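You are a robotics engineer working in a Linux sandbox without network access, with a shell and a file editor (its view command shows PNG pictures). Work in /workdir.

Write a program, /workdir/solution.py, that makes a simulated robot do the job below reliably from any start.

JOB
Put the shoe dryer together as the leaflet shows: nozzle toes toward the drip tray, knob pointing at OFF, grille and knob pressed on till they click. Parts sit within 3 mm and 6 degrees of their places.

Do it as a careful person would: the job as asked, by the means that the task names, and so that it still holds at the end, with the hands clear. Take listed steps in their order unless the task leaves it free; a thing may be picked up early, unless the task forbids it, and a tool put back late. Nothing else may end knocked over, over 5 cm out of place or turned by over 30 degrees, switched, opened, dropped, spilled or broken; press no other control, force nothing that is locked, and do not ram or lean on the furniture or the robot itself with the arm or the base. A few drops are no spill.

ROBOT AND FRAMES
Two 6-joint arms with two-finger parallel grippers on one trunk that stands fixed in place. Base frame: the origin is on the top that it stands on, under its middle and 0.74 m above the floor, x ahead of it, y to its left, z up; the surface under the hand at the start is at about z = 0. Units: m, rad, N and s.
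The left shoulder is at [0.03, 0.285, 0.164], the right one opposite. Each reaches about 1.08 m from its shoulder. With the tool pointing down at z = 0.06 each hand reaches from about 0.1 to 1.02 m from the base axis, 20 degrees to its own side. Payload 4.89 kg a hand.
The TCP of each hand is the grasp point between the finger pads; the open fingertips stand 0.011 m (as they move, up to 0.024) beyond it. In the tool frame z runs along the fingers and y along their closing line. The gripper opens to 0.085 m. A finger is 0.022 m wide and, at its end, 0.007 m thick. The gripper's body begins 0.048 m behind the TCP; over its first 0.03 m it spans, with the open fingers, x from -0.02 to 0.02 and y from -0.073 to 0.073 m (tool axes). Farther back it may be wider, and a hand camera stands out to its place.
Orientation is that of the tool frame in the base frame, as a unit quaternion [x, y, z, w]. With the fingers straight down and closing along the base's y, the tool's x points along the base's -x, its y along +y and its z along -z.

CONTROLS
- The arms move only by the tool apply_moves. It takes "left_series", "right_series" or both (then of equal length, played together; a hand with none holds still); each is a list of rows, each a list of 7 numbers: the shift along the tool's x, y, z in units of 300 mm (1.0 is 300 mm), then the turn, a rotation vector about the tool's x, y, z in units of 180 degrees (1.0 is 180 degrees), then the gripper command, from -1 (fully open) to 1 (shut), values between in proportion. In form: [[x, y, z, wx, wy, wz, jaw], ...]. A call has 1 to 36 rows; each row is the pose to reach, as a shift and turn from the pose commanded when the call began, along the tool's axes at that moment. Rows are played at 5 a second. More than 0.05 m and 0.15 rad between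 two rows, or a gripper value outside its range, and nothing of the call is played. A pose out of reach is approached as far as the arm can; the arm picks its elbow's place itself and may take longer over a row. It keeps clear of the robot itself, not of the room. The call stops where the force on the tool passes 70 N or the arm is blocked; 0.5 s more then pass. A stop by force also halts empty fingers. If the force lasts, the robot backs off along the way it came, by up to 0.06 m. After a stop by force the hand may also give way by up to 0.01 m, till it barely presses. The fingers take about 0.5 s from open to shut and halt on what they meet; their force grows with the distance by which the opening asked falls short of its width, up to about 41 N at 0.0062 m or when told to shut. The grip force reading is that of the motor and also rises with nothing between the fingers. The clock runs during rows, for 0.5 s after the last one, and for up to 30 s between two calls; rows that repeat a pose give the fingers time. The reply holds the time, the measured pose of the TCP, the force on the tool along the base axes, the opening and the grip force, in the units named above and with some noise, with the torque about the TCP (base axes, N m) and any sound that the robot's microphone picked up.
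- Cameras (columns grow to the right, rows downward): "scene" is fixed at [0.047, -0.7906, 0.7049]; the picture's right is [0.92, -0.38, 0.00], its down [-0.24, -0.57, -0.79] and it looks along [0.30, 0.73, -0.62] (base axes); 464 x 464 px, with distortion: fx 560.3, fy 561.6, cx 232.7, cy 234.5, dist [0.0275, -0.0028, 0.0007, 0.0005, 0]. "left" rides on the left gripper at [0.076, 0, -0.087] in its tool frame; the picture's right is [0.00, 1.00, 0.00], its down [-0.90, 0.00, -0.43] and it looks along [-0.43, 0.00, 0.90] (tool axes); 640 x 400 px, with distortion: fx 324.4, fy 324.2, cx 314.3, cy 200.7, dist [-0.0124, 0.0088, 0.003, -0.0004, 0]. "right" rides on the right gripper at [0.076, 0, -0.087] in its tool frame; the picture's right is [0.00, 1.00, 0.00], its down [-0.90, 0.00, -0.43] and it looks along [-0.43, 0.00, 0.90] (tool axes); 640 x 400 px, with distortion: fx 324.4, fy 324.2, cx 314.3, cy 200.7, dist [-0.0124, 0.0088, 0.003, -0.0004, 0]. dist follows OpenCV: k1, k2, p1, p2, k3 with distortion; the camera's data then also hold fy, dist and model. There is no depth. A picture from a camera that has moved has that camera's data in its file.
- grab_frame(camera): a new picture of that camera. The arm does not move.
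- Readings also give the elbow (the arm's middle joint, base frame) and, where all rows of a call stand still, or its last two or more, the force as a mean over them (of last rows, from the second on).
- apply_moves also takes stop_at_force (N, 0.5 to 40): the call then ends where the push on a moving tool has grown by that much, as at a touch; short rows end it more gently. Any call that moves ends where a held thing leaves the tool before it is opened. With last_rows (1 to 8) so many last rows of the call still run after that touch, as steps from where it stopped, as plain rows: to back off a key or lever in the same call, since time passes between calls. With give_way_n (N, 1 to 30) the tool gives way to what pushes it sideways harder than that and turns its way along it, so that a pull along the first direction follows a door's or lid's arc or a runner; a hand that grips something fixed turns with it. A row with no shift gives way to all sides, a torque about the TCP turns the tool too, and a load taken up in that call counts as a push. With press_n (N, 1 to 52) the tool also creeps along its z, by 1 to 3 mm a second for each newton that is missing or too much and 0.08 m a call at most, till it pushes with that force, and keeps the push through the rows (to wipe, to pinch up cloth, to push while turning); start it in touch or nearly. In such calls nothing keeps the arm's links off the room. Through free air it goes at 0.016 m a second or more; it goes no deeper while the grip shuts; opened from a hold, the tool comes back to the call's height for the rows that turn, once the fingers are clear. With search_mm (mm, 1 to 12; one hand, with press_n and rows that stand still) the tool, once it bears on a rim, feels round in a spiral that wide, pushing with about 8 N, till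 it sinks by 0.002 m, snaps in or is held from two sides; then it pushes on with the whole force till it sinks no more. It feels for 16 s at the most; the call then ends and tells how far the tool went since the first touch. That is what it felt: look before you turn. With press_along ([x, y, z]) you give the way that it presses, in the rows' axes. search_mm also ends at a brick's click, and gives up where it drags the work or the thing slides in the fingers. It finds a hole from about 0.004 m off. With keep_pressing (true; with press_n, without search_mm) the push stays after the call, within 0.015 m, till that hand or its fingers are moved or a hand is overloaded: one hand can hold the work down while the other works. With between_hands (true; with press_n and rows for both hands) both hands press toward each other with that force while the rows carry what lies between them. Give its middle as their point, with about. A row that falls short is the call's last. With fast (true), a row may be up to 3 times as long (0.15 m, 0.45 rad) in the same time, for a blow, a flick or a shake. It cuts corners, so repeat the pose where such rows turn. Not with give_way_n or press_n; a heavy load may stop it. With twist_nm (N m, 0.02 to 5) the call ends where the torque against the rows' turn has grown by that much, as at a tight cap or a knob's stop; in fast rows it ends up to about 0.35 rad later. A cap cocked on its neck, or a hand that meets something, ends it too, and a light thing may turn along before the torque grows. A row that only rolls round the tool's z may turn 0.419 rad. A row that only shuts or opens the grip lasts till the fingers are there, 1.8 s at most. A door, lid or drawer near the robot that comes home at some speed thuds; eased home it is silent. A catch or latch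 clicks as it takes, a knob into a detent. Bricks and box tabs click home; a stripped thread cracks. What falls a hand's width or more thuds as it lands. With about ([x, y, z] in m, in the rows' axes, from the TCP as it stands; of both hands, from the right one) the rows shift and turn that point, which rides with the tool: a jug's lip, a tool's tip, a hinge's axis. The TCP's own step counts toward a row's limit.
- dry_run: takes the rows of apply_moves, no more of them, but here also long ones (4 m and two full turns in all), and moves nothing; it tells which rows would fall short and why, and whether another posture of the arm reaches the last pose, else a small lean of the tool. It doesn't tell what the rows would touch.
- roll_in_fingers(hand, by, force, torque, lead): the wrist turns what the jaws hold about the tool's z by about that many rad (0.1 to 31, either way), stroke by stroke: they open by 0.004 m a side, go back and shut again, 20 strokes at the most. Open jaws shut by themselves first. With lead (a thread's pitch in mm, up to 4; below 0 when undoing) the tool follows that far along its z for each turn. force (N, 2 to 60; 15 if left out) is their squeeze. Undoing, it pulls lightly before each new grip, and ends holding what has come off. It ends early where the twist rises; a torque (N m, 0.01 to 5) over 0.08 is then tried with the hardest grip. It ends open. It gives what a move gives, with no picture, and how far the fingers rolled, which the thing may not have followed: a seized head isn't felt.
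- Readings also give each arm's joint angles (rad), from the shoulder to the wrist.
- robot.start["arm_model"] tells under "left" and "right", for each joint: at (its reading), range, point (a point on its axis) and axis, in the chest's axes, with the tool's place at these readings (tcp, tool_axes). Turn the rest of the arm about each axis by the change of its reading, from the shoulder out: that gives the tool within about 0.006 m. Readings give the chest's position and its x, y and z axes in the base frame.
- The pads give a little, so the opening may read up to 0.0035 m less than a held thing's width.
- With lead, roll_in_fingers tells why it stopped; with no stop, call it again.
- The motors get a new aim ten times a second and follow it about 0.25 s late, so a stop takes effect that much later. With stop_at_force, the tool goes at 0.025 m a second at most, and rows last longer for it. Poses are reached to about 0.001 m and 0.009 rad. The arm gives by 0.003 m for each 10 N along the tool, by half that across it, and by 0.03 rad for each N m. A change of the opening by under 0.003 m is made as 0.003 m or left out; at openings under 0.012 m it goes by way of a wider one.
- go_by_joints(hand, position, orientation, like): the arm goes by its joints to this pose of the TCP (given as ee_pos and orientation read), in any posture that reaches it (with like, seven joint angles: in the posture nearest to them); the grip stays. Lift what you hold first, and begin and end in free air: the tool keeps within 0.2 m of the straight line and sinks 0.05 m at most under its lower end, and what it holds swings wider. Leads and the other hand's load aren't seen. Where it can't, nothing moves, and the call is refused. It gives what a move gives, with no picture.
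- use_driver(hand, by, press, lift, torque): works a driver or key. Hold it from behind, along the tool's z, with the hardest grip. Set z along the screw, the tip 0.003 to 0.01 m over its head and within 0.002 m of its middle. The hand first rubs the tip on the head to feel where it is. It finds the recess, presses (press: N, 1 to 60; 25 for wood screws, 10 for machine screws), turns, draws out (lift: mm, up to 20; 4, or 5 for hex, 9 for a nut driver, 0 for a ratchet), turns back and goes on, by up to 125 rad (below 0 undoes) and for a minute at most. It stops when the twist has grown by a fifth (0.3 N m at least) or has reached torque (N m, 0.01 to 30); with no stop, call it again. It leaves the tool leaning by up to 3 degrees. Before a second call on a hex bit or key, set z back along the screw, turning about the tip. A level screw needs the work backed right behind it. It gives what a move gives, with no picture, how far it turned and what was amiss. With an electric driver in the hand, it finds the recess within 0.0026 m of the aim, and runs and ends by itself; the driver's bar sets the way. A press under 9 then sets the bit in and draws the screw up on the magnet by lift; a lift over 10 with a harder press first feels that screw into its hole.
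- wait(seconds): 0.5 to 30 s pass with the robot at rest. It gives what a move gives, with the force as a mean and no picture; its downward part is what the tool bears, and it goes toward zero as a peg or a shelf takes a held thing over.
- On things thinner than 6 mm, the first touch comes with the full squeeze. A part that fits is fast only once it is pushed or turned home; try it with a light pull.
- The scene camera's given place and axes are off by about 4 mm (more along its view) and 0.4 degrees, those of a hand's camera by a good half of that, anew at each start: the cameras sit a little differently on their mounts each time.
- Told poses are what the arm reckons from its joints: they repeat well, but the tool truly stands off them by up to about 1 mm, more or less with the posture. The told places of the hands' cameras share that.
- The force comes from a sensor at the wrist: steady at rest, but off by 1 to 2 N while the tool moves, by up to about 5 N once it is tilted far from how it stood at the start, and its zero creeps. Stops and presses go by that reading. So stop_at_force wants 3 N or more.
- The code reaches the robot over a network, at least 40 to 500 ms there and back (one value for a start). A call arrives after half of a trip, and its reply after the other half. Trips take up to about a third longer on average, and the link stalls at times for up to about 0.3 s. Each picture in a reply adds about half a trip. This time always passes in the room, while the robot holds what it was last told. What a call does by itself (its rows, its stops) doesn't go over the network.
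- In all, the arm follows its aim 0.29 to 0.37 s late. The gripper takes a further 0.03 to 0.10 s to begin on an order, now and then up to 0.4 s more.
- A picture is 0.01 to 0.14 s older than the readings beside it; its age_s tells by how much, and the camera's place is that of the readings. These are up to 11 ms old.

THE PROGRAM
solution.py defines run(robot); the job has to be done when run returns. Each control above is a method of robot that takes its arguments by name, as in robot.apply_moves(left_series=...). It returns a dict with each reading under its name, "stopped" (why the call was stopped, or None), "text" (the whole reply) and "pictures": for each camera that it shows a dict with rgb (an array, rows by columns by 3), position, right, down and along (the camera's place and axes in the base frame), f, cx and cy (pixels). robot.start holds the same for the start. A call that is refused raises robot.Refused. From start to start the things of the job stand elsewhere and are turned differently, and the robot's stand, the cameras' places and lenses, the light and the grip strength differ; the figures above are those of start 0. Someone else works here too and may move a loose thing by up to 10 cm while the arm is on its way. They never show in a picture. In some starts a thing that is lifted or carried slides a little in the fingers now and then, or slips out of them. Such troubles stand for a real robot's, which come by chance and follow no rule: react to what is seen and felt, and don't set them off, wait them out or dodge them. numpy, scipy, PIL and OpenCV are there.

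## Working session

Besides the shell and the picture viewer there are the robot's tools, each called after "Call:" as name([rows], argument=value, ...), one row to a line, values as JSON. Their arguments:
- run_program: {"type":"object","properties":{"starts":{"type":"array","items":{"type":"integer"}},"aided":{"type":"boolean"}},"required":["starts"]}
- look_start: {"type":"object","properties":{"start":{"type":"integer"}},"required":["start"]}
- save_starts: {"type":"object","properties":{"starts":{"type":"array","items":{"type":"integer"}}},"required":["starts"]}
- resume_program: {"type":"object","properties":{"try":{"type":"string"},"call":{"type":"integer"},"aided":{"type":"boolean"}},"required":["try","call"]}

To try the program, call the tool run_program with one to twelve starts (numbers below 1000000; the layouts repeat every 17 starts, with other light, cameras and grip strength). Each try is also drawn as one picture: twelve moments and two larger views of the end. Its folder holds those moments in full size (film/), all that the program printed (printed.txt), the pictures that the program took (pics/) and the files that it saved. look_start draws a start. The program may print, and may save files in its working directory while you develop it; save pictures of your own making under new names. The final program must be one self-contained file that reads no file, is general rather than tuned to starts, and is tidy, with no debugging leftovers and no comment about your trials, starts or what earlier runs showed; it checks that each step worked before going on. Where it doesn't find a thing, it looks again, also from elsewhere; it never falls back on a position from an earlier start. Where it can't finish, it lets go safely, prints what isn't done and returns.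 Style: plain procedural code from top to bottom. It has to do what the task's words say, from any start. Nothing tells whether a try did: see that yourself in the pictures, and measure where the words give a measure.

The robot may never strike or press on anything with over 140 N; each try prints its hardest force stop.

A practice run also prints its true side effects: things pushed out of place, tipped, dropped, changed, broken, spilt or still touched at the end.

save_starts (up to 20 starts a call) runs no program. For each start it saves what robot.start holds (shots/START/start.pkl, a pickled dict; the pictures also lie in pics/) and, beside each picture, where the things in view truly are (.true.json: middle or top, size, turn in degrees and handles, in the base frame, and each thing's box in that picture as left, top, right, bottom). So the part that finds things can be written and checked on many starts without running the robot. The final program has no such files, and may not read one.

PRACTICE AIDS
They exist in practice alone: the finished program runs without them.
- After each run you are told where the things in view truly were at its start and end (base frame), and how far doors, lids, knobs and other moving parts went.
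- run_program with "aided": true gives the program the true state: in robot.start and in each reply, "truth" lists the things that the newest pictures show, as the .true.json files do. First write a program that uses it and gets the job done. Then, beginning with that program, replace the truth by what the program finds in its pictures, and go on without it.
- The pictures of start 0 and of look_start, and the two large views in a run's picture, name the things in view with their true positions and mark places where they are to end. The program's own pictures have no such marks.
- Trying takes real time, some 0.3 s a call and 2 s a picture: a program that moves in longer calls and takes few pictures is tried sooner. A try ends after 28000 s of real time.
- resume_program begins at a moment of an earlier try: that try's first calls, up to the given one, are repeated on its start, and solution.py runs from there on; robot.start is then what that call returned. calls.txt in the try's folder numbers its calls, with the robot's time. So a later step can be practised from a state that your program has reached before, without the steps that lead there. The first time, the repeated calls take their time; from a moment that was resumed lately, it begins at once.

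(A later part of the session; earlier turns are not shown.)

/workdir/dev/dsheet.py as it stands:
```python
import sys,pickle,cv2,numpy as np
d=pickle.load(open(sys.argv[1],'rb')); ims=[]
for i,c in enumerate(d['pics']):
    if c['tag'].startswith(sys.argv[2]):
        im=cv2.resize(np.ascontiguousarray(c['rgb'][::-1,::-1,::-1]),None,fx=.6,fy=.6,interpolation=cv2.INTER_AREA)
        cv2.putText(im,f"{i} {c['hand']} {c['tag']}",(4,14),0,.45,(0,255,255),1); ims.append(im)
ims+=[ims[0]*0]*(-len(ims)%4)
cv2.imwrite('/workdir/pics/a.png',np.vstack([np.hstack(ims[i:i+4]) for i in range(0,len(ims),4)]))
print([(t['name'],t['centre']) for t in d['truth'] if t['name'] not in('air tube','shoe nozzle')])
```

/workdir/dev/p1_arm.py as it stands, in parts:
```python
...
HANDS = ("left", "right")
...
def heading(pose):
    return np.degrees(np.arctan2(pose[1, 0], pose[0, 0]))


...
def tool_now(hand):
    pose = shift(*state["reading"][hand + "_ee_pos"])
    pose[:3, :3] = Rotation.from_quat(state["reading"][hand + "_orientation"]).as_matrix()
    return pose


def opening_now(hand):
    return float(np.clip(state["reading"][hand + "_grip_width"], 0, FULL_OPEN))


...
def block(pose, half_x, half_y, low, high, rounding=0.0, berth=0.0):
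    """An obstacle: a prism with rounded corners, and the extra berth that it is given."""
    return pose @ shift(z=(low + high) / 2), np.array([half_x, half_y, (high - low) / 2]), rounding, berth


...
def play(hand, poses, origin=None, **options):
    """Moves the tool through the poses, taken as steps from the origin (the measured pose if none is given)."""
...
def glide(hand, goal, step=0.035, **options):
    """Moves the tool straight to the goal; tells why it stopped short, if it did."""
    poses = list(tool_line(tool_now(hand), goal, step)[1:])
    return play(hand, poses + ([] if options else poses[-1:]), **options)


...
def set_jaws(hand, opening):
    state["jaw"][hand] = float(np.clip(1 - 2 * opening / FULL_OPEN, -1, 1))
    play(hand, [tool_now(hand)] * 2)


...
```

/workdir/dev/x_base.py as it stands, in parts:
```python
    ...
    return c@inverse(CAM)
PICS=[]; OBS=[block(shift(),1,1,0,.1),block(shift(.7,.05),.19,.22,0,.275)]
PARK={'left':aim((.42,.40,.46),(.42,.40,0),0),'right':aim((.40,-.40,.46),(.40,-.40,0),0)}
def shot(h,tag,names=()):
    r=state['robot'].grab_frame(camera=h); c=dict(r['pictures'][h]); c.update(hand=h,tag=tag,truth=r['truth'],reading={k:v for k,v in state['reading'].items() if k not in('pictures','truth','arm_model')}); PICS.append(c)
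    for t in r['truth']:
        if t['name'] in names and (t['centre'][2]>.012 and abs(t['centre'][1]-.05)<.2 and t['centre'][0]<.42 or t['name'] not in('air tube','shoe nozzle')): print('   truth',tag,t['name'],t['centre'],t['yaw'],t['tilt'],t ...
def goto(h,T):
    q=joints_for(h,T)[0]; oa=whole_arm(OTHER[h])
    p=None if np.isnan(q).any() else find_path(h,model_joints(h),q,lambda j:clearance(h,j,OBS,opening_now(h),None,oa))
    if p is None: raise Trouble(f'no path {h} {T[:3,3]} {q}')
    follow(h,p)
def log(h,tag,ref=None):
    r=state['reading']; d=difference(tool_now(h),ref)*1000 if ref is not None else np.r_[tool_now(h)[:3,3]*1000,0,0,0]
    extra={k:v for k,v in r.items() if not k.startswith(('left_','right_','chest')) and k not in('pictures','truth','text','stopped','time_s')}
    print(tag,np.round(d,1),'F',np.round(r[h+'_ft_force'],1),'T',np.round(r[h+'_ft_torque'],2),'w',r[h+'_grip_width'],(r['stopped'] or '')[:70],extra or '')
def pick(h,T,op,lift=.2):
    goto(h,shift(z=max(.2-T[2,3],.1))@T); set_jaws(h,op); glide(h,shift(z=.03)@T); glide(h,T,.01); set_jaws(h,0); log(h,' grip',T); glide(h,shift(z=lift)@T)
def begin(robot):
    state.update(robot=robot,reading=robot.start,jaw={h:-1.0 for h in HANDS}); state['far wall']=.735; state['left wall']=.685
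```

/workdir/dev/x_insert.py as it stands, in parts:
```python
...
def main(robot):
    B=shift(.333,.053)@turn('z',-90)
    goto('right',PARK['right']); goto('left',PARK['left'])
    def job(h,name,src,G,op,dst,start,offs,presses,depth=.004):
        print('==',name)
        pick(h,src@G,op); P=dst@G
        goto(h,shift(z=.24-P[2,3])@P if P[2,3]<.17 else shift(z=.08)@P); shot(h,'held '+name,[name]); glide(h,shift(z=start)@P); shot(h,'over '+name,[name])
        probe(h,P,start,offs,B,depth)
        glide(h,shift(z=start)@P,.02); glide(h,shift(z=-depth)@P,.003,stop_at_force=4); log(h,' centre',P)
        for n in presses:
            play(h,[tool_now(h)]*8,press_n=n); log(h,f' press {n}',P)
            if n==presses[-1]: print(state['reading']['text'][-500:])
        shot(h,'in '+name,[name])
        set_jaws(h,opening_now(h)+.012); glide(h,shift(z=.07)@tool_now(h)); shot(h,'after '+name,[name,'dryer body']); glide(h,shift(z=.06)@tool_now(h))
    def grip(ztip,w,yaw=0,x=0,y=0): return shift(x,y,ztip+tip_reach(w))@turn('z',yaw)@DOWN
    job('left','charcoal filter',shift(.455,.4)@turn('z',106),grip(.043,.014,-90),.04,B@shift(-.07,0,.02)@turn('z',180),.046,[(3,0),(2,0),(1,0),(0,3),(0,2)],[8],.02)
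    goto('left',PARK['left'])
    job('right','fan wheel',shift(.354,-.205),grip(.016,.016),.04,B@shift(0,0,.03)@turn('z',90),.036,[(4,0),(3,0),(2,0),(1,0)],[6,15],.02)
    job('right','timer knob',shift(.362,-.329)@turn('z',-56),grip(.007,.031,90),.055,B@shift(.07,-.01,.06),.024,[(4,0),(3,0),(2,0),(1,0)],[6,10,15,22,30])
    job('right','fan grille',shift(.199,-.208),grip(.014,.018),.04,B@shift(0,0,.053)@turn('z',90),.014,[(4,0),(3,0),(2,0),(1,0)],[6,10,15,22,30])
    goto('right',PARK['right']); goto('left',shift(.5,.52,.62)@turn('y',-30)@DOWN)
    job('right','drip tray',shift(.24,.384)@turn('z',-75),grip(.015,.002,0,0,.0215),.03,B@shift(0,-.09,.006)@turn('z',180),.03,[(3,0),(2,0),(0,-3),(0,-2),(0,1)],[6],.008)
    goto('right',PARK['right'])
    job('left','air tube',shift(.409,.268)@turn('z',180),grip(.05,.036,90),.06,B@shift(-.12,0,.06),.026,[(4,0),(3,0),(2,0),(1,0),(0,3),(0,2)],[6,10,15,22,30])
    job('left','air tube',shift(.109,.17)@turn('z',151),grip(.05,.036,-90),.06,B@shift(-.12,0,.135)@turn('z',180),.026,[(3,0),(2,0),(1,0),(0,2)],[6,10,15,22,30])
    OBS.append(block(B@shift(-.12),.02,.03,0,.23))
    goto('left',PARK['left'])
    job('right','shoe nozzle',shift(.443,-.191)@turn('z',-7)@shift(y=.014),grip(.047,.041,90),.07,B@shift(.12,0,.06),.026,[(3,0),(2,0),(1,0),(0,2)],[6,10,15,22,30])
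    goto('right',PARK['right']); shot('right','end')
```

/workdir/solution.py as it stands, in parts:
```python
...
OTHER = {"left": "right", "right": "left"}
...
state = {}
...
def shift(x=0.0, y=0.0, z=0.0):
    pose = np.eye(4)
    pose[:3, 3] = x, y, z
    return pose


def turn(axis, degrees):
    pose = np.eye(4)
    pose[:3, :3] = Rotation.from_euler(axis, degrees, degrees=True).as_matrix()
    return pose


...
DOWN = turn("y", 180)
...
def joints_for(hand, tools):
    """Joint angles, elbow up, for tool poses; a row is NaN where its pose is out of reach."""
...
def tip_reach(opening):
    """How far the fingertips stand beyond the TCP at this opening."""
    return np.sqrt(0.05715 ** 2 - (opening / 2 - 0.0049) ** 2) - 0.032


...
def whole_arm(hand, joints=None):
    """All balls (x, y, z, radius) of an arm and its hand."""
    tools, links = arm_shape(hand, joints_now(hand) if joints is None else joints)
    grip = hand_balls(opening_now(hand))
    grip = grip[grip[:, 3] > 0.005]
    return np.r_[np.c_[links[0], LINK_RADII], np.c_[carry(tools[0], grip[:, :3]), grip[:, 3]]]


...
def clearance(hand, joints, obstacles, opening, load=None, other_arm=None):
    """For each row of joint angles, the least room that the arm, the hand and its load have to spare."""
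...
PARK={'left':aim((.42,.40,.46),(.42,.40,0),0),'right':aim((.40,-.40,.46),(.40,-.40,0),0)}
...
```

```bash
cd /workdir; python3 -c "
exec(open('solution.py').read())
def grip(ztip,w,yaw=0,x=0,y=0): return shift(x,y,ztip+tip_reach(w))@turn('z',yaw)@DOWN
B=shift(.333,.053)@turn('z',-90)
state['far wall']=.735; state['left wall']=.685
state['reading']={'left_grip_width':.085,'right_grip_width':.085}
for h,ql in [('right',joints_for('left',shift(.5,.52,.62)@turn('y',-30)@DOWN)[0]),('right',joints_for('left',shift(.35,.6,.5)@DOWN)[0]),('right',joints_for('left',shift(.55,.2,.7)@turn('y',-40)@DOWN)[0]),('left',joints_for('right',PARK['right'])[0])]:
  oa=whole_arm(OTHER[h],ql); print(h,ql.round(2))
  src=shift(.24,.384)@turn('z',-75)
  for x in(0,.04,.08):
   for y in(.0215,-.0215):
    for yaw in(0,180):
     for tilt in(0,-25,25):
      G=grip(.015,.002,yaw,x,y)@turn('y',tilt); dst=B@shift(0,-.09,.006)@turn('z',180*(y>0))
      q=joints_for(h,[src@G,shift(z=.2)@src@G,dst@G]); c=clearance(h,q,OBS[1:],.02,None,oa)
      if c.min()>0.002: print(x,y,yaw,tilt,c.round(3))
"
```

```text
right [-0.72 -0.27  1.26  1.4   1.24 -0.65]
right [-0.96 -0.33  1.43  1.11  1.57 -0.96]
right [ 0.24 -0.04  0.97  1.62  1.72  0.19]
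0 0.0215 0 0 [0.017 0.029 0.023]
0 0.0215 0 25 [0.016 0.079 0.022]
0 0.0215 180 0 [0.017 0.029 0.023]
0 0.0215 180 -25 [0.016 0.079 0.022]
0 -0.0215 0 0 [0.015 0.025 0.023]
0 -0.0215 0 25 [0.016 0.068 0.022]
0 -0.0215 180 0 [0.015 0.025 0.023]
0 -0.0215 180 -25 [0.016 0.068 0.022]
0.04 0.0215 0 0 [0.017 0.051 0.023]
0.04 0.0215 0 25 [0.016 0.092 0.022]
0.04 0.0215 180 0 [0.017 0.051 0.023]
0.04 0.0215 180 -25 [0.016 0.092 0.022]
0.04 -0.0215 0 0 [0.017 0.05  0.023]
0.04 -0.0215 0 25 [0.016 0.089 0.022]
0.04 -0.0215 180 0 [0.017 0.05  0.023]
0.04 -0.0215 180 -25 [0.016 0.089 0.022]
0.08 0.0215 0 0 [0.017 0.072 0.023]
0.08 0.0215 0 25 [0.016 0.092 0.022]
0.08 0.0215 180 0 [0.017 0.072 0.023]
0.08 0.0215 180 -25 [0.016 0.092 0.022]
0.08 -0.0215 0 0 [0.017 0.073 0.023]
0.08 -0.0215 0 -25 [0.004 0.006 0.022]
0.08 -0.0215 0 25 [0.016 0.092 0.022]
0.08 -0.0215 180 0 [0.017 0.073 0.023]
0.08 -0.0215 180 -25 [0.016 0.092 0.022]
0.08 -0.0215 180 25 [0.004 0.006 0.022]
left [-0.24 -0.06  1.58  1.08  1.67 -0.22]
0 0.0215 0 25 [0.015 0.092 0.022]
0 0.0215 180 -25 [0.015 0.092 0.022]
0.04 0.0215 0 25 [0.016 0.092 0.013]
0.04 0.0215 180 -25 [0.016 0.092 0.013]
0.04 -0.0215 0 25 [0.016 0.091 0.022]
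0.04 -0.0215 180 -25 [0.016 0.091 0.022]
0.08 0.0215 0 0 [0.01  0.092 0.023]
0.08 0.0215 180 0 [0.01  0.092 0.023]
0.08 -0.0215 0 25 [0.016 0.092 0.022]
0.08 -0.0215 180 -25 [0.016 0.092 0.022]
```

```bash
cd /workdir; python3 - <<'EOF'
s=open('dev/x_insert.py').read()
s=s.replace("shift(.5,.52,.62)@turn('y',-30)@DOWN","shift(.55,.2,.7)@turn('y',-40)@DOWN").replace("grip(.015,.002,0,0,.0215),.03,B@shift(0,-.09,.006)@turn('z',180)","grip(.015,.002,180,0,-.0215),.03,B@shift(0,-.09,.006)")
open('dev/x_insert.py','w').write(s)
EOF
cat dev/p1_arm.py dev/x_base.py dev/x_insert.py > solution.py
```

```text
(no output)
```

Call:
run_program(starts=[5], aided=true)

```text
start 5: the program crashed; ended at 374 s after 211 calls; force stops 0; side effects: none; picture: runs/009_start5/film.png
truly, at the start (base frame, m): dryer body middle [0.303, 0.053, 0.04], turned -90.0 degrees; fan wheel middle [0.354, -0.205, 0.014], turned -9.0 degrees; charcoal filter middle [0.455, 0.4, 0.027], turned 106.0 degrees; drip tray middle [0.24, 0.384, 0.011], turned -75.0 degrees; air tube middle [0.453, -0.016, 0.048], turned 141.0 degrees; air tube middle [0.109, 0.17, 0.048], turned 151.0 degrees; air tube middle [0.409, 0.268, 0.048], turned -180.0 degrees; air tube middle [0.441, 0.058, 0.048], turned -5.0 degrees; shoe nozzle middle [0.443, -0.191, 0.049], turned -7.0 degrees; shoe nozzle middle [0.504, -0.33, 0.049], turned -167.0 degrees; fan grille middle [0.199, -0.208, 0.012], turned -49.0 degrees; timer knob middle [0.362, -0.329, 0.01], turned -56.0 degrees; dryer leaflet middle [0.617, 0.053, 0.133], turned -90.0 degrees
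truly, at the end (base frame, m): dryer body middle [0.303, 0.053, 0.04], turned -90.0 degrees; fan wheel middle [0.333, 0.053, 0.036], turned -9.0 degrees; charcoal filter middle [0.333, 0.123, 0.049], turned 90.0 degrees; drip tray middle [0.244, 0.052, 0.025], turned -90.0 degrees; air tube middle [0.453, -0.016, 0.048], turned 141.0 degrees; air tube middle [0.333, 0.173, 0.108], turned -90.0 degrees; air tube middle [0.441, 0.058, 0.048], turned -5.0 degrees; shoe nozzle middle [0.443, -0.191, 0.049], turned -7.0 degrees; shoe nozzle middle [0.504, -0.33, 0.049], turned -167.0 degrees; fan grille middle [0.333, 0.053, 0.066], turned -49.0 degrees; timer knob middle [0.323, -0.017, 0.07], turned -90.0 degrees; dryer leaflet middle [0.617, 0.053, 0.133], turned -90.0 degrees
  0. ] F [-5.8  2.9 22.1] T [-0.01  0.18  0.02] w 0.036  {"left joints allow a turn about the tool's z of": [3.316, -2.618]}
 press 30 [-0.1 -0.1  3.   0.  -4.   0. ] F [-6.9  3.4 27.5] T [0.02 0.25 0.02] w 0.036  {"left joints allow a turn about the tool's z of": [3.316, -2.618]}
.3469]
right_orientation: [0.0, 0.975, -0.001, -0.222]
right_ft_force: [0.3, 0.2, -0.6]
right_mean force: [0.34, 0.35, -0.33]
right_ft_torque: [-0.01, 0.08, 0.06]
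right_grip_width: 0.0147
right_grasp_force: 0.1
right_joint angles: [-0.243, -0.059, 0.0, 1.583, 1.087, 1.677, -0.222]
right_elbow: [0.037, -0.4068, 0.5881]
left joints allow a turn about the tool's z of: [3.316, -2.618]
chest position: [0.0, -0.0001, 0.1641]
chest axes: [[1.0, 0.0, 0.0003], [0.0, 1.0, 0.0002], [-0.0003, -0.0002, 1.0]]
   truth in air tube air tube [0.109, 0.17, 0.048] 151.0 0 [0.0, 0.095] {}
   truth in air tube air tube [0.333, 0.173, 0.108] -90.0 0 [0.06, 0.155] {}
   truth after air tube dryer body [0.303, 0.053, 0.04] -90.0 0 [0.0, 0.08] {}
   truth after air tube air tube [0.109, 0.17, 0.048] 151.0 0 [0.0, 0.095] {}
   truth after air tube air tube [0.333, 0.173, 0.108] -90.0 0 [0.06, 0.155] {}
== air tube
Traceback (most recent call last):
  File "solution.py", line 397, in run
    try: main(robot)
         ~~~~^^^^^^^
  File "solution.py", line 428, in main
    job('left','air tube',shift(.109,.17)@turn('z',151),grip(.05,.036,-90),.06,B@shift(-.12,0,.135)@turn('z',180),.026,[(3,0),(2,0),(1,0),(0,2)],[6,10,15,22,30])
    ~~~^^^^^^^^^^^^^^^^^^^^^^^^^^^^^^^^^^^^^^^^^^^^^^^^^^^^^^^^^^^^^^^^^^^^^^^^^^^^^^^^^^^^^^^^^^^^^^^^^^^^^^^^^^^^^^^^^^^^^^^^^^^^^^^^^^^^^^^^^^^^^^^^^^^^^^^^^^
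  File "solution.py", line 409, in job
    pick(h,src@G,op); P=dst@G
    ~~~~^^^^^^^^^^^^
  File "solution.py", line 392, in pick
    goto(h,shift(z=max(.2-T[2,3],.1))@T); set_jaws(h,op); glide(h,shift(z=.03)@T); glide(h,T,.01); set_jaws(h,0); log(h,' grip',T); glide(h,shift(z=lift)@T)
    ~~~~^^^^^^^^^^^^^^^^^^^^^^^^^^^^^^^^
  File "solution.py", line 385, in goto
    if p is None: raise Trouble(f'no path {h} {T[:3,3]} {q}')
                  ^^^^^^^^^^^^^^^^^^^^^^^^^^^^^^^^^^^^^^^^^^^
<run_path>.Trouble: no path left [0.109 0.17  0.2  ] [ 0.82336883 -0.69556738  2.38981055  1.69424317  1.57079633  1.88801968]
```

```bash
cd /workdir; grep -v -E "^(right_|left_|chest|left joints|right joints)" runs/009_start5/printed.txt | sed -e 's/{"[a-z]* joints allow[^}]*\]}//' -e 's/"[a-z]* joints allow[^]]*\]//' | cut -c1-210 | head -150
```

```text
== charcoal filter
 grip [ 0.1  0.2  0.1  0.6 -4.  -2.2] F [-0.1  0.6  0.7] T [-0.08 -0.03  0.  ] w 0.0141  
   truth held charcoal filter charcoal filter [0.333, 0.123, 0.199] 90.0 1 [0.171, 0.226] {}
   truth over charcoal filter charcoal filter [0.333, 0.123, 0.093] 90.0 0 [0.066, 0.12] {}
 off (3, 0) [ 0.7 -3.5 40.2 -2.  -4.  -6. ] F [-0.2  0.   1.1] T [ 0.   -0.07  0.01] w 0.0141 stopped in row 4 (left hand): the force on the tool changed by as much {, 'stopped in row 4 (left hand)': "the force
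 off (2, 0) [ 0.6 -1.5 38.3  0.  -2.   2. ] F [-0.6  0.9  0. ] T [ 0.03 -0.08 -0.03] w 0.0141 stopped in row 5 (left hand): the force on the tool changed by as much {, 'stopped in row 5 (left hand)': "the force
 off (1, 0) [ 0.4 -0.6 37.5  2.  -2.  -4. ] F [0.1 1.1 0. ] T [0.02 0.   0.01] w 0.0141 stopped in row 5 (left hand): the force on the tool changed by as much {, 'stopped in row 5 (left hand)': "the force on th
 off (0, 3) [ 2.4 -0.2 38.6  2.   8.   4. ] F [-1.7 -0.3  0. ] T [ 0.03 -0.06 -0.01] w 0.0141 stopped in row 5 (left hand): the force on the tool changed by as much {, 'stopped in row 5 (left hand)': "the force
 off (0, 2) [ 2.1 -0.1 38.7 -2.   0.   4. ] F [-0.7  0.2 -0.4] T [-0.03 -0.12 -0.02] w 0.0141 stopped in row 5 (left hand): the force on the tool changed by as much {, 'stopped in row 5 (left hand)': "the force
 centre [ 0.5  0.   2.  -2.  -2.  -6. ] F [-0.2 -0.1  1.3] T [-0.01 -0.14  0.  ] w 0.0141 stopped in row 17 (left hand): the force on the tool changed by as muc {, 'stopped in row 17 (left hand)': "the force on
 press 8 [ 0.5 -0.1  1.9  0.  -2.  -6. ] F [-2.   0.5  8.6] T [ 0.05 -0.11  0.  ] w 0.0141  
4005, 0.3485]
   truth in charcoal filter charcoal filter [0.333, 0.123, 0.049] 90.0 0 [0.022, 0.076] {}
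   truth after charcoal filter dryer body [0.303, 0.053, 0.04] -90.0 0 [0.0, 0.08] {}
   truth after charcoal filter charcoal filter [0.333, 0.123, 0.049] 90.0 0 [0.022, 0.076] {}
== fan wheel
 grip [ 0.4  0.4  0.2 -4.  -4.   6. ] F [ 0.2 -0.1  0.8] T [0.06 0.03 0.  ] w 0.0157  
   truth held fan wheel fan wheel [0.333, 0.053, 0.213] -9.0 0 [0.2, 0.227] {}
   truth over fan wheel fan wheel [0.332, 0.053, 0.079] -9.0 1 [0.065, 0.093] {}
 off (4, 0) [ 0.  -3.   5.2  6.   0.  -2. ] F [-0.1  1.   0.9] T [0.11 0.01 0.  ] w 0.0157 stopped in row 13 (right hand): the force on the tool changed by as mu {, 'stopped in row 13 (right hand)': "the force 
 off (3, 0) [-0.2 -2.3  7.6  2.   0.   4. ] F [0.4 0.7 0.5] T [ 0.06 -0.01  0.  ] w 0.0157 stopped in row 12 (right hand): the force on the tool changed by as mu {, 'stopped in row 12 (right hand)': "the force 
 off (2, 0) [-0.2 -1.7  6.6  6.  -2.  -6. ] F [ 0.8  0.5 -0.2] T [0.12 0.05 0.  ] w 0.0157 stopped in row 13 (right hand): the force on the tool changed by as mu {, 'stopped in row 13 (right hand)': "the force 
 off (1, 0) [ 0.1 -0.5 -1.2  4.  -2.   4. ] F [ 0.7  0.9 -0.7] T [ 0.04 -0.01 -0.01] w 0.0157 stopped in row 15 (right hand): the force on the tool changed by as mu {, 'stopped in row 15 (right hand)': "the for
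 centre [ 0.3  0.  -4.7  4.  -2.  -6. ] F [0.5 0.1 1.3] T [0.   0.02 0.01] w 0.0157 stopped in row 16 (right hand): the force on the tool changed by as mu {, 'stopped in row 16 (right hand)': "the force on the 
 press 6 [ 0.3  0.2 -4.9  0.  -2.   0. ] F [-1.4 -1.4  8.3] T [-0.04  0.06  0.02] w 0.0157  
 press 15 [ 0.4  0.2 -4.9  0.  -2.   0. ] F [-2.9 -2.9 15.7] T [-0.09  0.11  0.01] w 0.0157  
334, 0.0532, 0.0662]
   truth in fan wheel fan wheel [0.333, 0.053, 0.036] -9.0 0 [0.022, 0.049] {}
   truth after fan wheel dryer body [0.303, 0.053, 0.04] -90.0 0 [0.0, 0.08] {}
   truth after fan wheel fan wheel [0.333, 0.053, 0.036] -9.0 0 [0.022, 0.049] {}
== timer knob
 grip [-0.2 -0.2  0.3 -0.   0.   3.3] F [0.4 0.  0.7] T [0.01 0.05 0.  ] w 0.0307  
   truth held timer knob timer knob [0.325, -0.017, 0.218] -90.0 0 [0.208, 0.228] {}
   truth over timer knob timer knob [0.324, -0.018, 0.094] -90.0 0 [0.084, 0.104] {}
 off (4, 0) [ 0.5 -3.6 10.3 -0.  -2.   4. ] F [ 1.1 -0.5  1.2] T [0.11 0.12 0.  ] w 0.0307 stopped in row 7 (right hand): the force on the tool changed by as muc {, 'stopped in row 7 (right hand)': "the force o
 off (3, 0) [-0.2 -1.9  8.3  2.  -2.  -4. ] F [0.3 0.7 0.5] T [0.02 0.02 0.01] w 0.0307 stopped in row 8 (right hand): the force on the tool changed by as muc {, 'stopped in row 8 (right hand)': "the force on t
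 off (2, 0) [ 0.2 -1.8  8.2  6.  -4.   6. ] F [-0.1  0.9 -0.2] T [-0.08  0.    0.  ] w 0.0307 stopped in row 8 (right hand): the force on the tool changed by as muc {, 'stopped in row 8 (right hand)': "the forc
 off (1, 0) [-0.1 -0.5  4.1  0.   0.  -6. ] F [0.5 0.8 0. ] T [-0.07  0.08  0.  ] w 0.0307 stopped in row 9 (right hand): the force on the tool changed by as muc {, 'stopped in row 9 (right hand)': "the force o
 centre [-0.1 -0.1  1.6  4.  -2.   2. ] F [ 0.5 -0.2  0.9] T [0.04 0.06 0.01] w 0.0307 stopped in row 10 (right hand): the force on the tool changed by as mu {, 'stopped in row 10 (right hand)': "the force on t
 press 6 [ 0.   0.   1.4  2.  -2.   2. ] F [-1.2 -1.6  8.1] T [-0.02  0.1   0.01] w 0.0307  
 press 10 [0.1 0.  1.4 2.  0.  2. ] F [-1.4 -1.7  8.2] T [-0.01  0.09  0.01] w 0.0307  
 press 15 [0.1 0.  1.3 2.  0.  2. ] F [-3.3 -3.3 15.9] T [-0.08  0.1   0.01] w 0.0307  
 press 22 [-0.2 -0.2  0.2  4.   0.   2. ] F [-4.7 -4.8 24.1] T [-0.11  0.2   0.01] w 0.0307  {, 'heard': 'snap'}
 press 30 [ 0.1 -0.1 -0.4  4.  -4.   2. ] F [-6.  -5.7 29.4] T [-0.18  0.19 -0.01] w 0.0307  
1, 0.0908]
   truth in timer knob timer knob [0.323, -0.017, 0.07] -90.0 0 [0.06, 0.08] {}
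   truth after timer knob dryer body [0.303, 0.053, 0.04] -90.0 0 [0.0, 0.08] {}
   truth after timer knob timer knob [0.323, -0.017, 0.07] -90.0 0 [0.06, 0.08] {}
== fan grille
 grip [ 0.5  0.6 -0.6 -0.   0.   4. ] F [ 0.1 -0.1  0.1] T [0.02 0.   0.  ] w 0.0176  
   truth held fan grille fan grille [0.332, 0.054, 0.215] -49.0 0 [0.203, 0.227] {}
   truth over fan grille fan grille [0.333, 0.053, 0.08] -49.0 0 [0.067, 0.092] {}
 off (4, 0) [ 0.7 -4.4  6.1 -2.  -6.   2. ] F [0.3 0.2 0.1] T [-0.02  0.03  0.01] w 0.0176 stopped in row 5 (right hand): the force on the tool changed by as muc {, 'stopped in row 5 (right hand)': "the force o
 off (3, 0) [ 0.3 -2.9  5.7  2.   2.  -6. ] F [0.3 0.2 0.4] T [-0.03  0.05  0.  ] w 0.0176 stopped in row 6 (right hand): the force on the tool changed by as muc {, 'stopped in row 6 (right hand)': "the force o
 off (2, 0) [-0.1 -1.3  3.8  0.  -6.  -2. ] F [0.9 1.6 0.6] T [ 0.01  0.05 -0.02] w 0.0176 stopped in row 6 (right hand): the force on the tool changed by as muc {, 'stopped in row 6 (right hand)': "the force o
 off (1, 0) [ 0.6 -0.8  1.5  4.   4.  -2. ] F [0.2 0.3 1.6] T [ 0.04 -0.03  0.02] w 0.0176 stopped in row 6 (right hand): the force on the tool changed by as muc {, 'stopped in row 6 (right hand)': "the force o
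 centre [ 0.2  0.2  1.6  2.  -4.  -2. ] F [0.3 0.  1.4] T [0.01 0.03 0.01] w 0.0176 stopped in row 7 (right hand): the force on the tool changed by as muc {, 'stopped in row 7 (right hand)': "the force on the t
 press 6 [ 0.5  0.4  1.5 -4.   0.  -2. ] F [-0.1 -1.1  5.6] T [0.09 0.04 0.02] w 0.0176  
 press 10 [ 0.5  0.3  1.4  0.   0.  -2. ] F [ 0.  -0.1  9.4] T [0.15 0.07 0.02] w 0.0176  
 press 15 [ 0.7  0.3  1.3  0.  -2.  -2. ] F [-1.1 -0.6 14.5] T [0.07 0.04 0.01] w 0.0176  
 press 22 [ 0.4  0.1  0.3 -6.  -2.  -2. ] F [-1.4 -6.3 22.8] T [-0.08  0.12 -0.01] w 0.0176  {, 'heard': 'snap'}
 press 30 [ 0.3  0.2  0.3 -6.  -4.  -4. ] F [-3.1 -7.6 30.2] T [-0.17  0.13 -0.04] w 0.0176  
923]
   truth in fan grille fan grille [0.333, 0.053, 0.066] -49.0 0 [0.054, 0.078] {}
   truth after fan grille dryer body [0.303, 0.053, 0.04] -90.0 0 [0.0, 0.08] {}
   truth after fan grille fan grille [0.333, 0.053, 0.066] -49.0 0 [0.054, 0.078] {}
== drip tray
 grip [ 0.1 -0.1  0.2 -2.1 -6.  -0.8] F [ 0.3 -0.2  2.1] T [-0.19  0.02 -0.01] w 0.0029  
   truth held drip tray drip tray [0.243, 0.054, 0.211] -90.0 1 [0.199, 0.222] {}
   truth over drip tray drip tray [0.244, 0.054, 0.047] -90.0 0 [0.036, 0.058] {}
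 off (3, 0) [ 0.5 -2.4 16.7 -0.  -5.7  1.4] F [ 0.9  0.1 -1. ] T [-0.04 -0.07 -0.05] w 0.0029 stopped in row 7 (right hand): the force on the tool changed by as muc {, 'stopped in row 7 (right hand)': "the forc
 off (2, 0) [ 0.6 -1.3 11.9  1.4 -4.2 -0. ] F [ 0.6  0.6 -0.7] T [0.01 0.02 0.  ] w 0.0029 stopped in row 8 (right hand): the force on the tool changed by as muc {, 'stopped in row 8 (right hand)': "the force o
 off (0, -3) [-3.2  0.7 18.  11.3 -2.8 -0. ] F [-0.2  0.4  0.2] T [0.07 0.   0.02] w 0.0029 stopped in row 7 (right hand): the force on the tool changed by as muc {, 'stopped in row 7 (right hand)': "the force 
 off (0, -2) [-1.9  0.1 18.6  1.4  1.4 -0. ] F [0.1 0.3 0.1] T [0.09 0.03 0.01] w 0.0029 stopped in row 6 (right hand): the force on the tool changed by as muc {, 'stopped in row 6 (right hand)': "the force on 
 off (0, 1) [ 1.1  0.1 16.8  2.8 -0.   2.8] F [ 0.   0.1 -0.7] T [-0.01  0.02  0.01] w 0.0029 stopped in row 7 (right hand): the force on the tool changed by as muc {, 'stopped in row 7 (right hand)': "the forc
 centre [ 0.4  0.2 16.6  5.7  0.   2.8] F [ 1.4 -1.  -0.2] T [ 0.03 -0.1   0.04] w 0.0029 stopped in row 7 (right hand): the force on the tool changed by as muc {, 'stopped in row 7 (right hand)': "the force on
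 press 6 [ 0.4  0.3 14.2 14.1  0.   1.4] F [ 2.5 -3.6  3.9] T [ 0.29 -0.08 -0.01] w 0.0029  
0.0533, 0.0602]
   truth in drip tray drip tray [0.243, 0.055, 0.032] -90.0 2 [0.017, 0.047] {}
   truth after drip tray dryer body [0.303, 0.053, 0.04] -90.0 0 [0.0, 0.08] {}
   truth after drip tray drip tray [0.244, 0.052, 0.025] -90.0 0 [0.014, 0.036] {}
== air tube
 grip [-0.1  0.2  0.2  1.4 -1.4  1.4] F [-0.1 -0.1  0.1] T [ 0.   -0.06  0.01] w 0.036  
   truth held air tube air tube [0.109, 0.17, 0.048] 151.0 0 [0.0, 0.095] {}
   truth held air tube air tube [0.333, 0.173, 0.211] -90.0 0 [0.163, 0.258] {}
   truth over air tube air tube [0.109, 0.17, 0.048] 151.0 0 [0.0, 0.095] {}
   truth over air tube air tube [0.334, 0.173, 0.131] -90.0 0 [0.083, 0.179] {}
 off (4, 0) [-0.4 -4.  23.1  0.   0.   0. ] F [-0.5  0.1  0.6] T [-0.04 -0.13  0.  ] w 0.036 stopped in row 3 (left hand): the force on the tool changed by as much {, 'stopped in row 3 (left hand)': "the force 
 off (3, 0) [ 0.1 -2.2 22.4  4.   2.   0. ] F [-0.8  1.  -0.5] T [ 0.08 -0.03 -0.01] w 0.036 stopped in row 4 (left hand): the force on the tool changed by as much {, 'stopped in row 4 (left hand)': "the force 
 off (2, 0) [-0.3 -2.  21.3  6.   0.   0. ] F [-0.5  1.6 -0.4] T [ 0.21 -0.09  0.02] w 0.036 stopped in row 4 (left hand): the force on the tool changed by as much {, 'stopped in row 4 (left hand)': "the force 
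 off (1, 0) [ 0.  -0.5  3.3  0.   0.  -2. ] F [-0.6  0.3  0.6] T [-0.01 -0.1   0.  ] w 0.036 stopped in row 11 (left hand): the force on the tool changed by as muc {, 'stopped in row 11 (left hand)': "the force
 off (0, 3) [ 2.7 -0.2 22.   0.   6.   0. ] F [-1.3 -0.4 -0.6] T [ 0.04 -0.08  0.  ] w 0.036 stopped in row 4 (left hand): the force on the tool changed by as much {, 'stopped in row 4 (left hand)': "the force 
 off (0, 2) [ 0.7 -0.1 18.9  2.   6.   0. ] F [-2.4 -1.3 -1.4] T [0.   0.08 0.01] w 0.036 stopped in row 5 (left hand): the force on the tool changed by as much {, 'stopped in row 5 (left hand)': "the force on 
 centre [-0.3 -0.1  3.1  0.  -6.   0. ] F [ 0.1 -0.1  0.4] T [-0.03  0.03  0.02] w 0.036 stopped in row 11 (left hand): the force on the tool changed by as muc {, 'stopped in row 11 (left hand)': "the force on 
 press 6 [-0.2 -0.1  3.   0.  -4.   0. ] F [-1.3  0.4  5.4] T [0.01 0.08 0.02] w 0.036  
 press 10 [-0.1 -0.1  3.   0.  -4.   0. ] F [-1.8  1.2  8.3] T [-0.03  0.13  0.02] w 0.036  
 press 15 [-0.1 -0.1  3.   0.  -4.   0. ] F [-3.5  1.9 14.1] T [-0.01  0.15  0.01] w 0.036  
 press 22 [-0.1 -0.1  3.   0.  -4.   0. ] F [-5.8  2.9 22.1] T [-0.01  0.18  0.02] w 0.036  
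 press 30 [-0.1 -0.1  3.   0.  -4.   0. ] F [-6.9  3.4 27.5] T [0.02 0.25 0.02] w 0.036  
.3469]
   truth in air tube air tube [0.109, 0.17, 0.048] 151.0 0 [0.0, 0.095] {}
   truth in air tube air tube [0.333, 0.173, 0.108] -90.0 0 [0.06, 0.155] {}
   truth after air tube dryer body [0.303, 0.053, 0.04] -90.0 0 [0.0, 0.08] {}
   truth after air tube air tube [0.109, 0.17, 0.048] 151.0 0 [0.0, 0.095] {}
   truth after air tube air tube [0.333, 0.173, 0.108] -90.0 0 [0.06, 0.155] {}
== air tube
Traceback (most recent call last):
  File "solution.py", line 397, in run
    try: main(robot)
         ~~~~^^^^^^^
  File "solution.py", line 428, in main
    job('left','air tube',shift(.109,.17)@turn('z',151),grip(.05,.036,-90),.06,B@shift(-.12,0,.135)@turn('z',180),.026,[(3,0),(2,0),(1,0),(0,2)],[6,10,15,22,30])
    ~~~^^^^^^^^^^^^^^^^^^^^^^^^^^^^^^^^^^^^^^^^^^^^^^^^^^^^^^^^^^^^^^^^^^^^^^^^^^^^^^^^^^^^^^^^^^^^^^^^^^^^^^^^^^^^^^^^^^^^^^^^^^^^^^^^^^^^^^^^^^^^^^^^^^^^^^^^^^
  File "solution.py", line 409, in job
    pick(h,src@G,op); P=dst@G
    ~~~~^^^^^^^^^^^^
  File "solution.py", line 392, in pick
    goto(h,shift(z=max(.2-T[2,3],.1))@T); set_jaws(h,op); glide(h,shift(z=.03)@T); glide(h,T,.01); set_jaws(h,0); log(h,' grip',T); glide(h,shift(z=lift)@T)
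    ~~~~^^^^^^^^^^^^^^^^^^^^^^^^^^^^^^^^
  File "solution.py", line 385, in goto
    if p is None: raise Trouble(f'no path {h} {T[:3,3]} {q}')
                  ^^^^^^^^^^^^^^^^^^^^^^^^^^^^^^^^^^^^^^^^^^^
<run_path>.Trouble: no path left [0.109 0.17  0.2  ] [ 0.82336883 -0.69556738  2.38981055  1.69424317  1.57079633  1.88801968]
```

```bash
cd /workdir; python3 dev/dsheet.py runs/009_start5/data.pkl "" >/dev/null
```

```text
(no output)
```

View /workdir/pics/a.png

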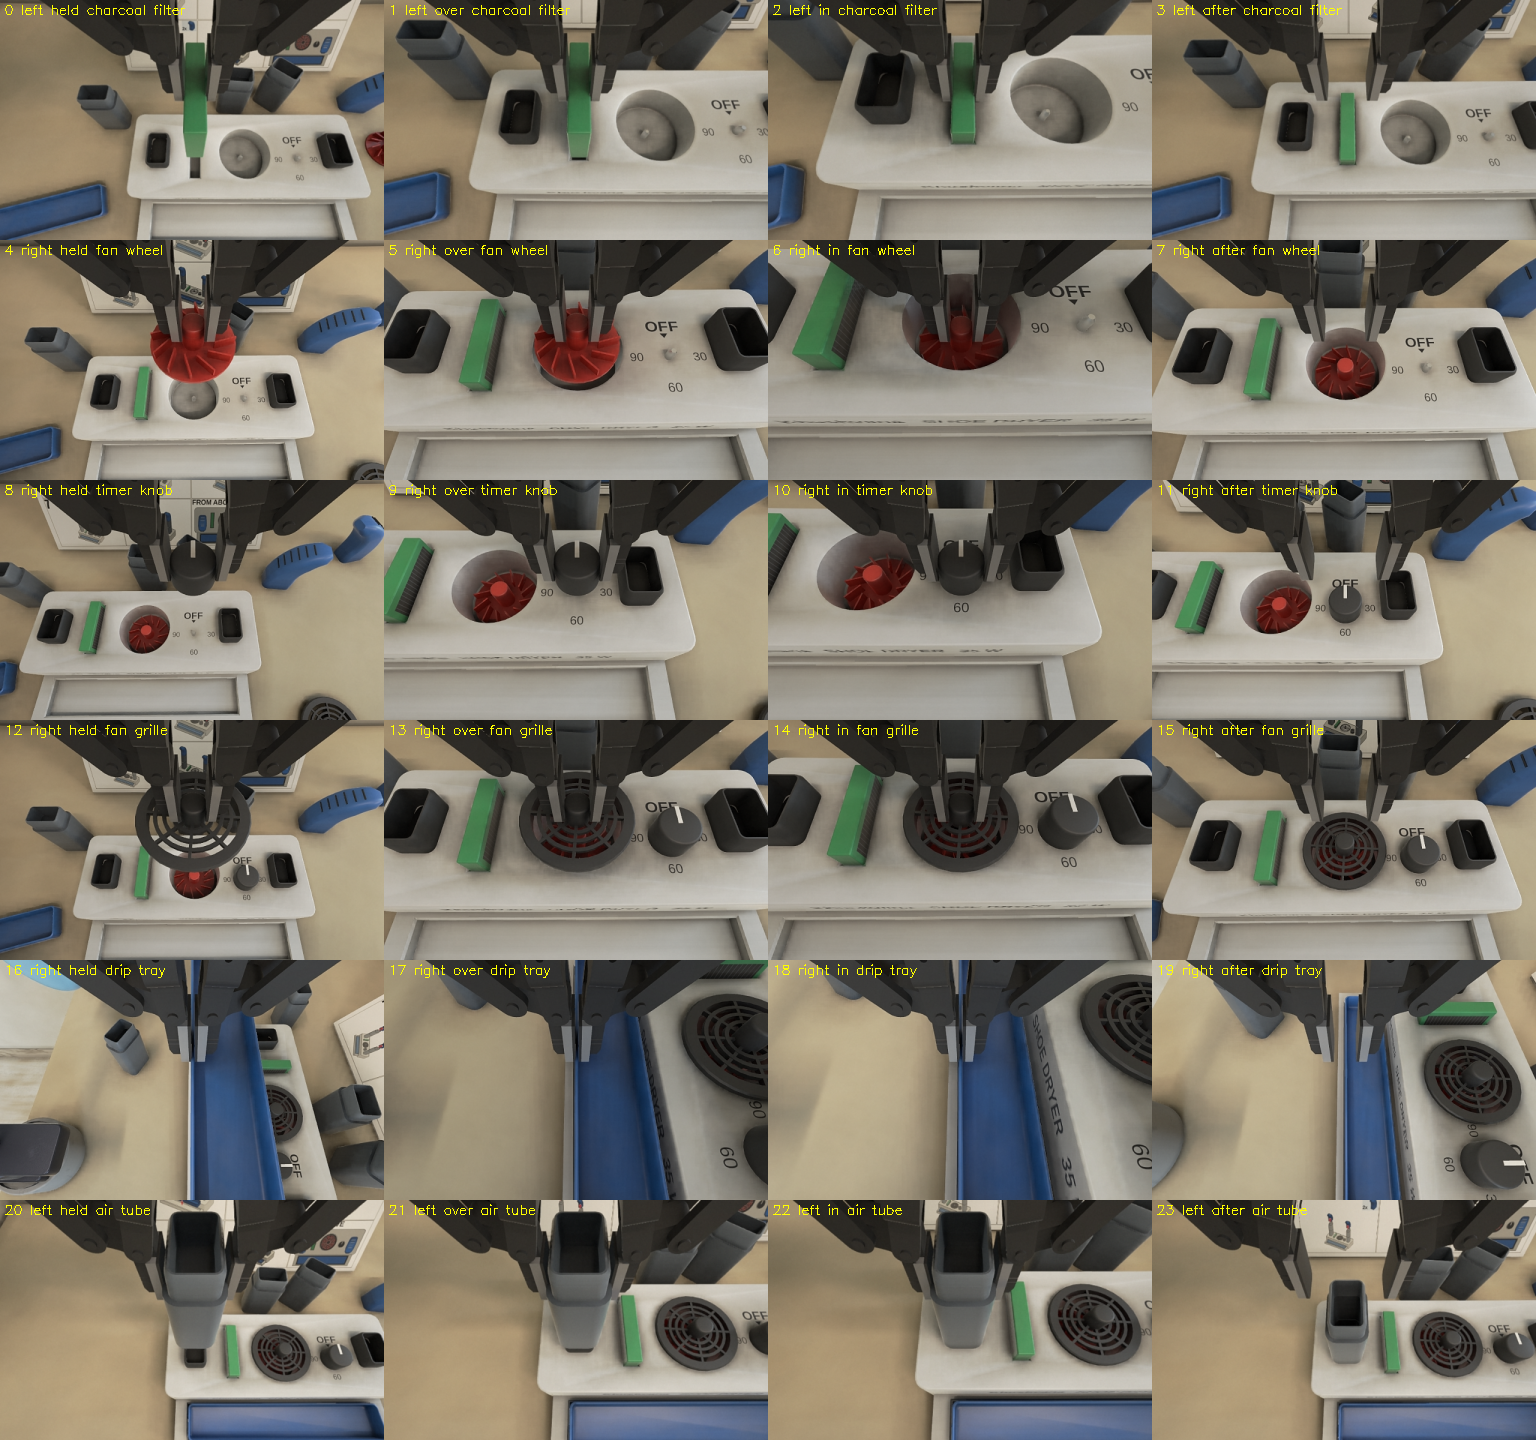

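```bash
cd /workdir
python3 - <<'EOF'
s=open('dev/x_base.py').read()
s=s.replace("k not in('pictures','truth','text','stopped','time_s')}","k not in('pictures','truth','text','stopped','time_s') and 'joints allow' not in k and not k.startswith('stopped')}").replace("(r['stopped'] or '')[:70]","(r['stopped'] or '').split(':',1)[-1][:45]")
open('dev/x_base.py','w').write(s)
EOF
cat > dev/x_insert2.py <<'EOF'
def run(robot):
    begin(robot)
    try: main(robot)
    finally: pickle.dump(dict(pics=PICS,truth=[]),open('data.pkl','wb'))
def main(robot):
    B=shift(.333,.053)@turn('z',-90)
    goto('right',PARK['right']); goto('left',PARK['left'])
    for h in HANDS:
        for w in(.085,.06,.04,.02,.0):
            set_jaws(h,w); play(h,[tool_now(h)]*3); shot(h,'fingers')
        set_jaws(h,.085)
    def job(h,name,src,G,op,dst,start,offs,last=10):
        print('==',name)
        pick(h,src@G,op); P=dst@G
        goto(h,shift(z=.24-P[2,3])@P if P[2,3]<.17 else shift(z=.08)@P); shot(h,'held '+name); glide(h,shift(z=start)@P); shot(h,'over '+name)
        for i,o in enumerate(offs):
            Q=shift(*(B[:3,:3]@[o[0]/1000,o[1]/1000,0]))@dst@turn('z',o[2] if len(o)>2 else 0)@G
            glide(h,shift(z=start)@Q,.02); glide(h,shift(z=-.003)@Q,.002,stop_at_force=3); log(h,f' off {o}',P)
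            t=state['reading']['time_s']
            play(h,[tool_now(h)]*2,press_n=10,search_mm=5); log(h,f"   search {state['reading']['time_s']-t:.1f}s",P)
            if i==0 and name=='charcoal filter': print(state['reading']['text'][:600])
            shot(h,'in '+name,[name])
            if i<len(offs)-1: glide(h,shift(z=start-(tool_now(h)[2,3]-P[2,3]))@tool_now(h),.01)
        if last>10: play(h,[tool_now(h)]*10,press_n=last); log(h,f' press',P)
        set_jaws(h,opening_now(h)+.012); glide(h,shift(z=.07)@tool_now(h)); shot(h,'after '+name,[name,'dryer body']); glide(h,shift(z=.06)@tool_now(h))
    def grip(ztip,w,yaw=0,x=0,y=0): return shift(x,y,ztip+tip_reach(w))@turn('z',yaw)@DOWN
    job('left','charcoal filter',shift(.455,.4)@turn('z',106),grip(.041,.014,-90),.04,B@shift(-.07,0,.022)@turn('z',180),.044,[(1.5,0),(0,2),(-2,-2),(3,1,1)])
    goto('left',PARK['left'])
    job('right','fan wheel',shift(.354,-.205),grip(.016,.016),.04,B@shift(0,0,.022)@turn('z',90),.025,[(1.5,0),(0,2),(-2,-2)])
    job('right','timer knob',shift(.362,-.329)@turn('z',-56),grip(.004,.031,90),.055,B@shift(.07,-.01,.06),.018,[(1.5,0),(0,2),(-2,-2)],25)
    job('right','fan grille',shift(.199,-.208),grip(.014,.018),.04,B@shift(0,0,.054)@turn('z',90),.012,[(1.5,0),(0,2.5),(-2,-2)],25)
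    goto('right',PARK['right']); goto('left',shift(.55,.2,.7)@turn('y',-40)@DOWN)
    job('right','drip tray',shift(.24,.384)@turn('z',-75),grip(.0125,.002,180,0,-.0215),.03,B@shift(0,-.09,.014),.016,[(0,0),(2.5,0),(0,2),(-2,-2)])
    goto('right',PARK['right'])
    job('left','air tube',shift(.409,.268)@turn('z',180),grip(.05,.036,90),.06,B@shift(-.12,0,.06),.026,[(2,0),(0,2.5),(-2,-2,2)])
    OBS.append(block(B@shift(-.12),.02,.03,0,.155))
    job('left','air tube',shift(.441,.058)@turn('z',-5),grip(.06,.036,-90),.05,B@shift(-.12,0,.135),.026,[(0,0),(2,0),(0,2.5),(-2,-2,2)])
    OBS.append(block(B@shift(-.12),.02,.03,0,.23))
    goto('left',PARK['left'])
    job('right','shoe nozzle',shift(.504,-.33)@turn('z',-167)@shift(y=.014),grip(.047,.041,90),.07,B@shift(-.12,0,.21),.026,[(0,0),(2,0),(0,2.5),(-2,-2,2)])
    goto('right',PARK['right']); shot('right','end')
EOF
cat dev/p1_arm.py dev/x_base.py dev/x_insert2.py > solution.py; python3 -c "
exec(open('solution.py').read())
def grip(ztip,w,yaw=0,x=0,y=0): return shift(x,y,ztip+tip_reach(w))@turn('z',yaw)@DOWN
B=shift(.333,.053)@turn('z',-90)
OBS[1]=block(shift(.62,.053),.1,.21,0,.27)
for h,src,G,dst in [('left',shift(.441,.058)@turn('z',-5),grip(.06,.036,-90),B@shift(-.12,0,.135)),('right',shift(.504,-.33)@turn('z',-167)@shift(y=.014),grip(.047,.041,90),B@shift(-.12,0,.21))]:
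    state['far wall']=.735; state['left wall']=.685
    state['reading']={'left_grip_width':.085,'right_grip_width':.085}
    oa=whole_arm(OTHER[h],joints_for(OTHER[h],PARK[OTHER[h]])[0])
    q=joints_for(h,[src@G,shift(z=.12)@src@G,dst@G,shift(z=.13)@dst@G]); print(q.round(2),clearance(h,q,OBS[1:],.04,None,oa).round(3),heading(src@G@DOWN).round(),heading(dst@G@DOWN).round())
"
```

```text
[[ 0.5   0.25  2.01  2.26  1.57 -1.16]
 [ 0.5   0.1   1.84  1.94  1.57 -1.16]
 [ 0.36 -0.32  2.17  1.85  1.57 -2.78]
 [ 0.36 -0.36  1.85  1.5   1.57 -2.78]] [0.01  0.016 0.084 0.092] -95.0 -180.0
[[-0.13  0.12  2.22  2.34  1.57  1.21]
 [-0.13 -0.06  2.04  1.98  1.57  1.21]
 [ 0.93  0.36  1.32  1.67  1.57  0.93]
 [ 0.93  0.38  0.95  1.33  1.57  0.93]] [0.049 0.092 0.092 0.088] -77.0 0.0
```

```bash
cd /workdir; sed -i 's/block(shift(.7,.05),.19,.22,0,.275)/block(shift(.62,.053),.1,.21,0,.27)/' dev/x_base.py; cat dev/p1_arm.py dev/x_base.py dev/x_insert2.py > solution.py
```

```text
(no output)
```

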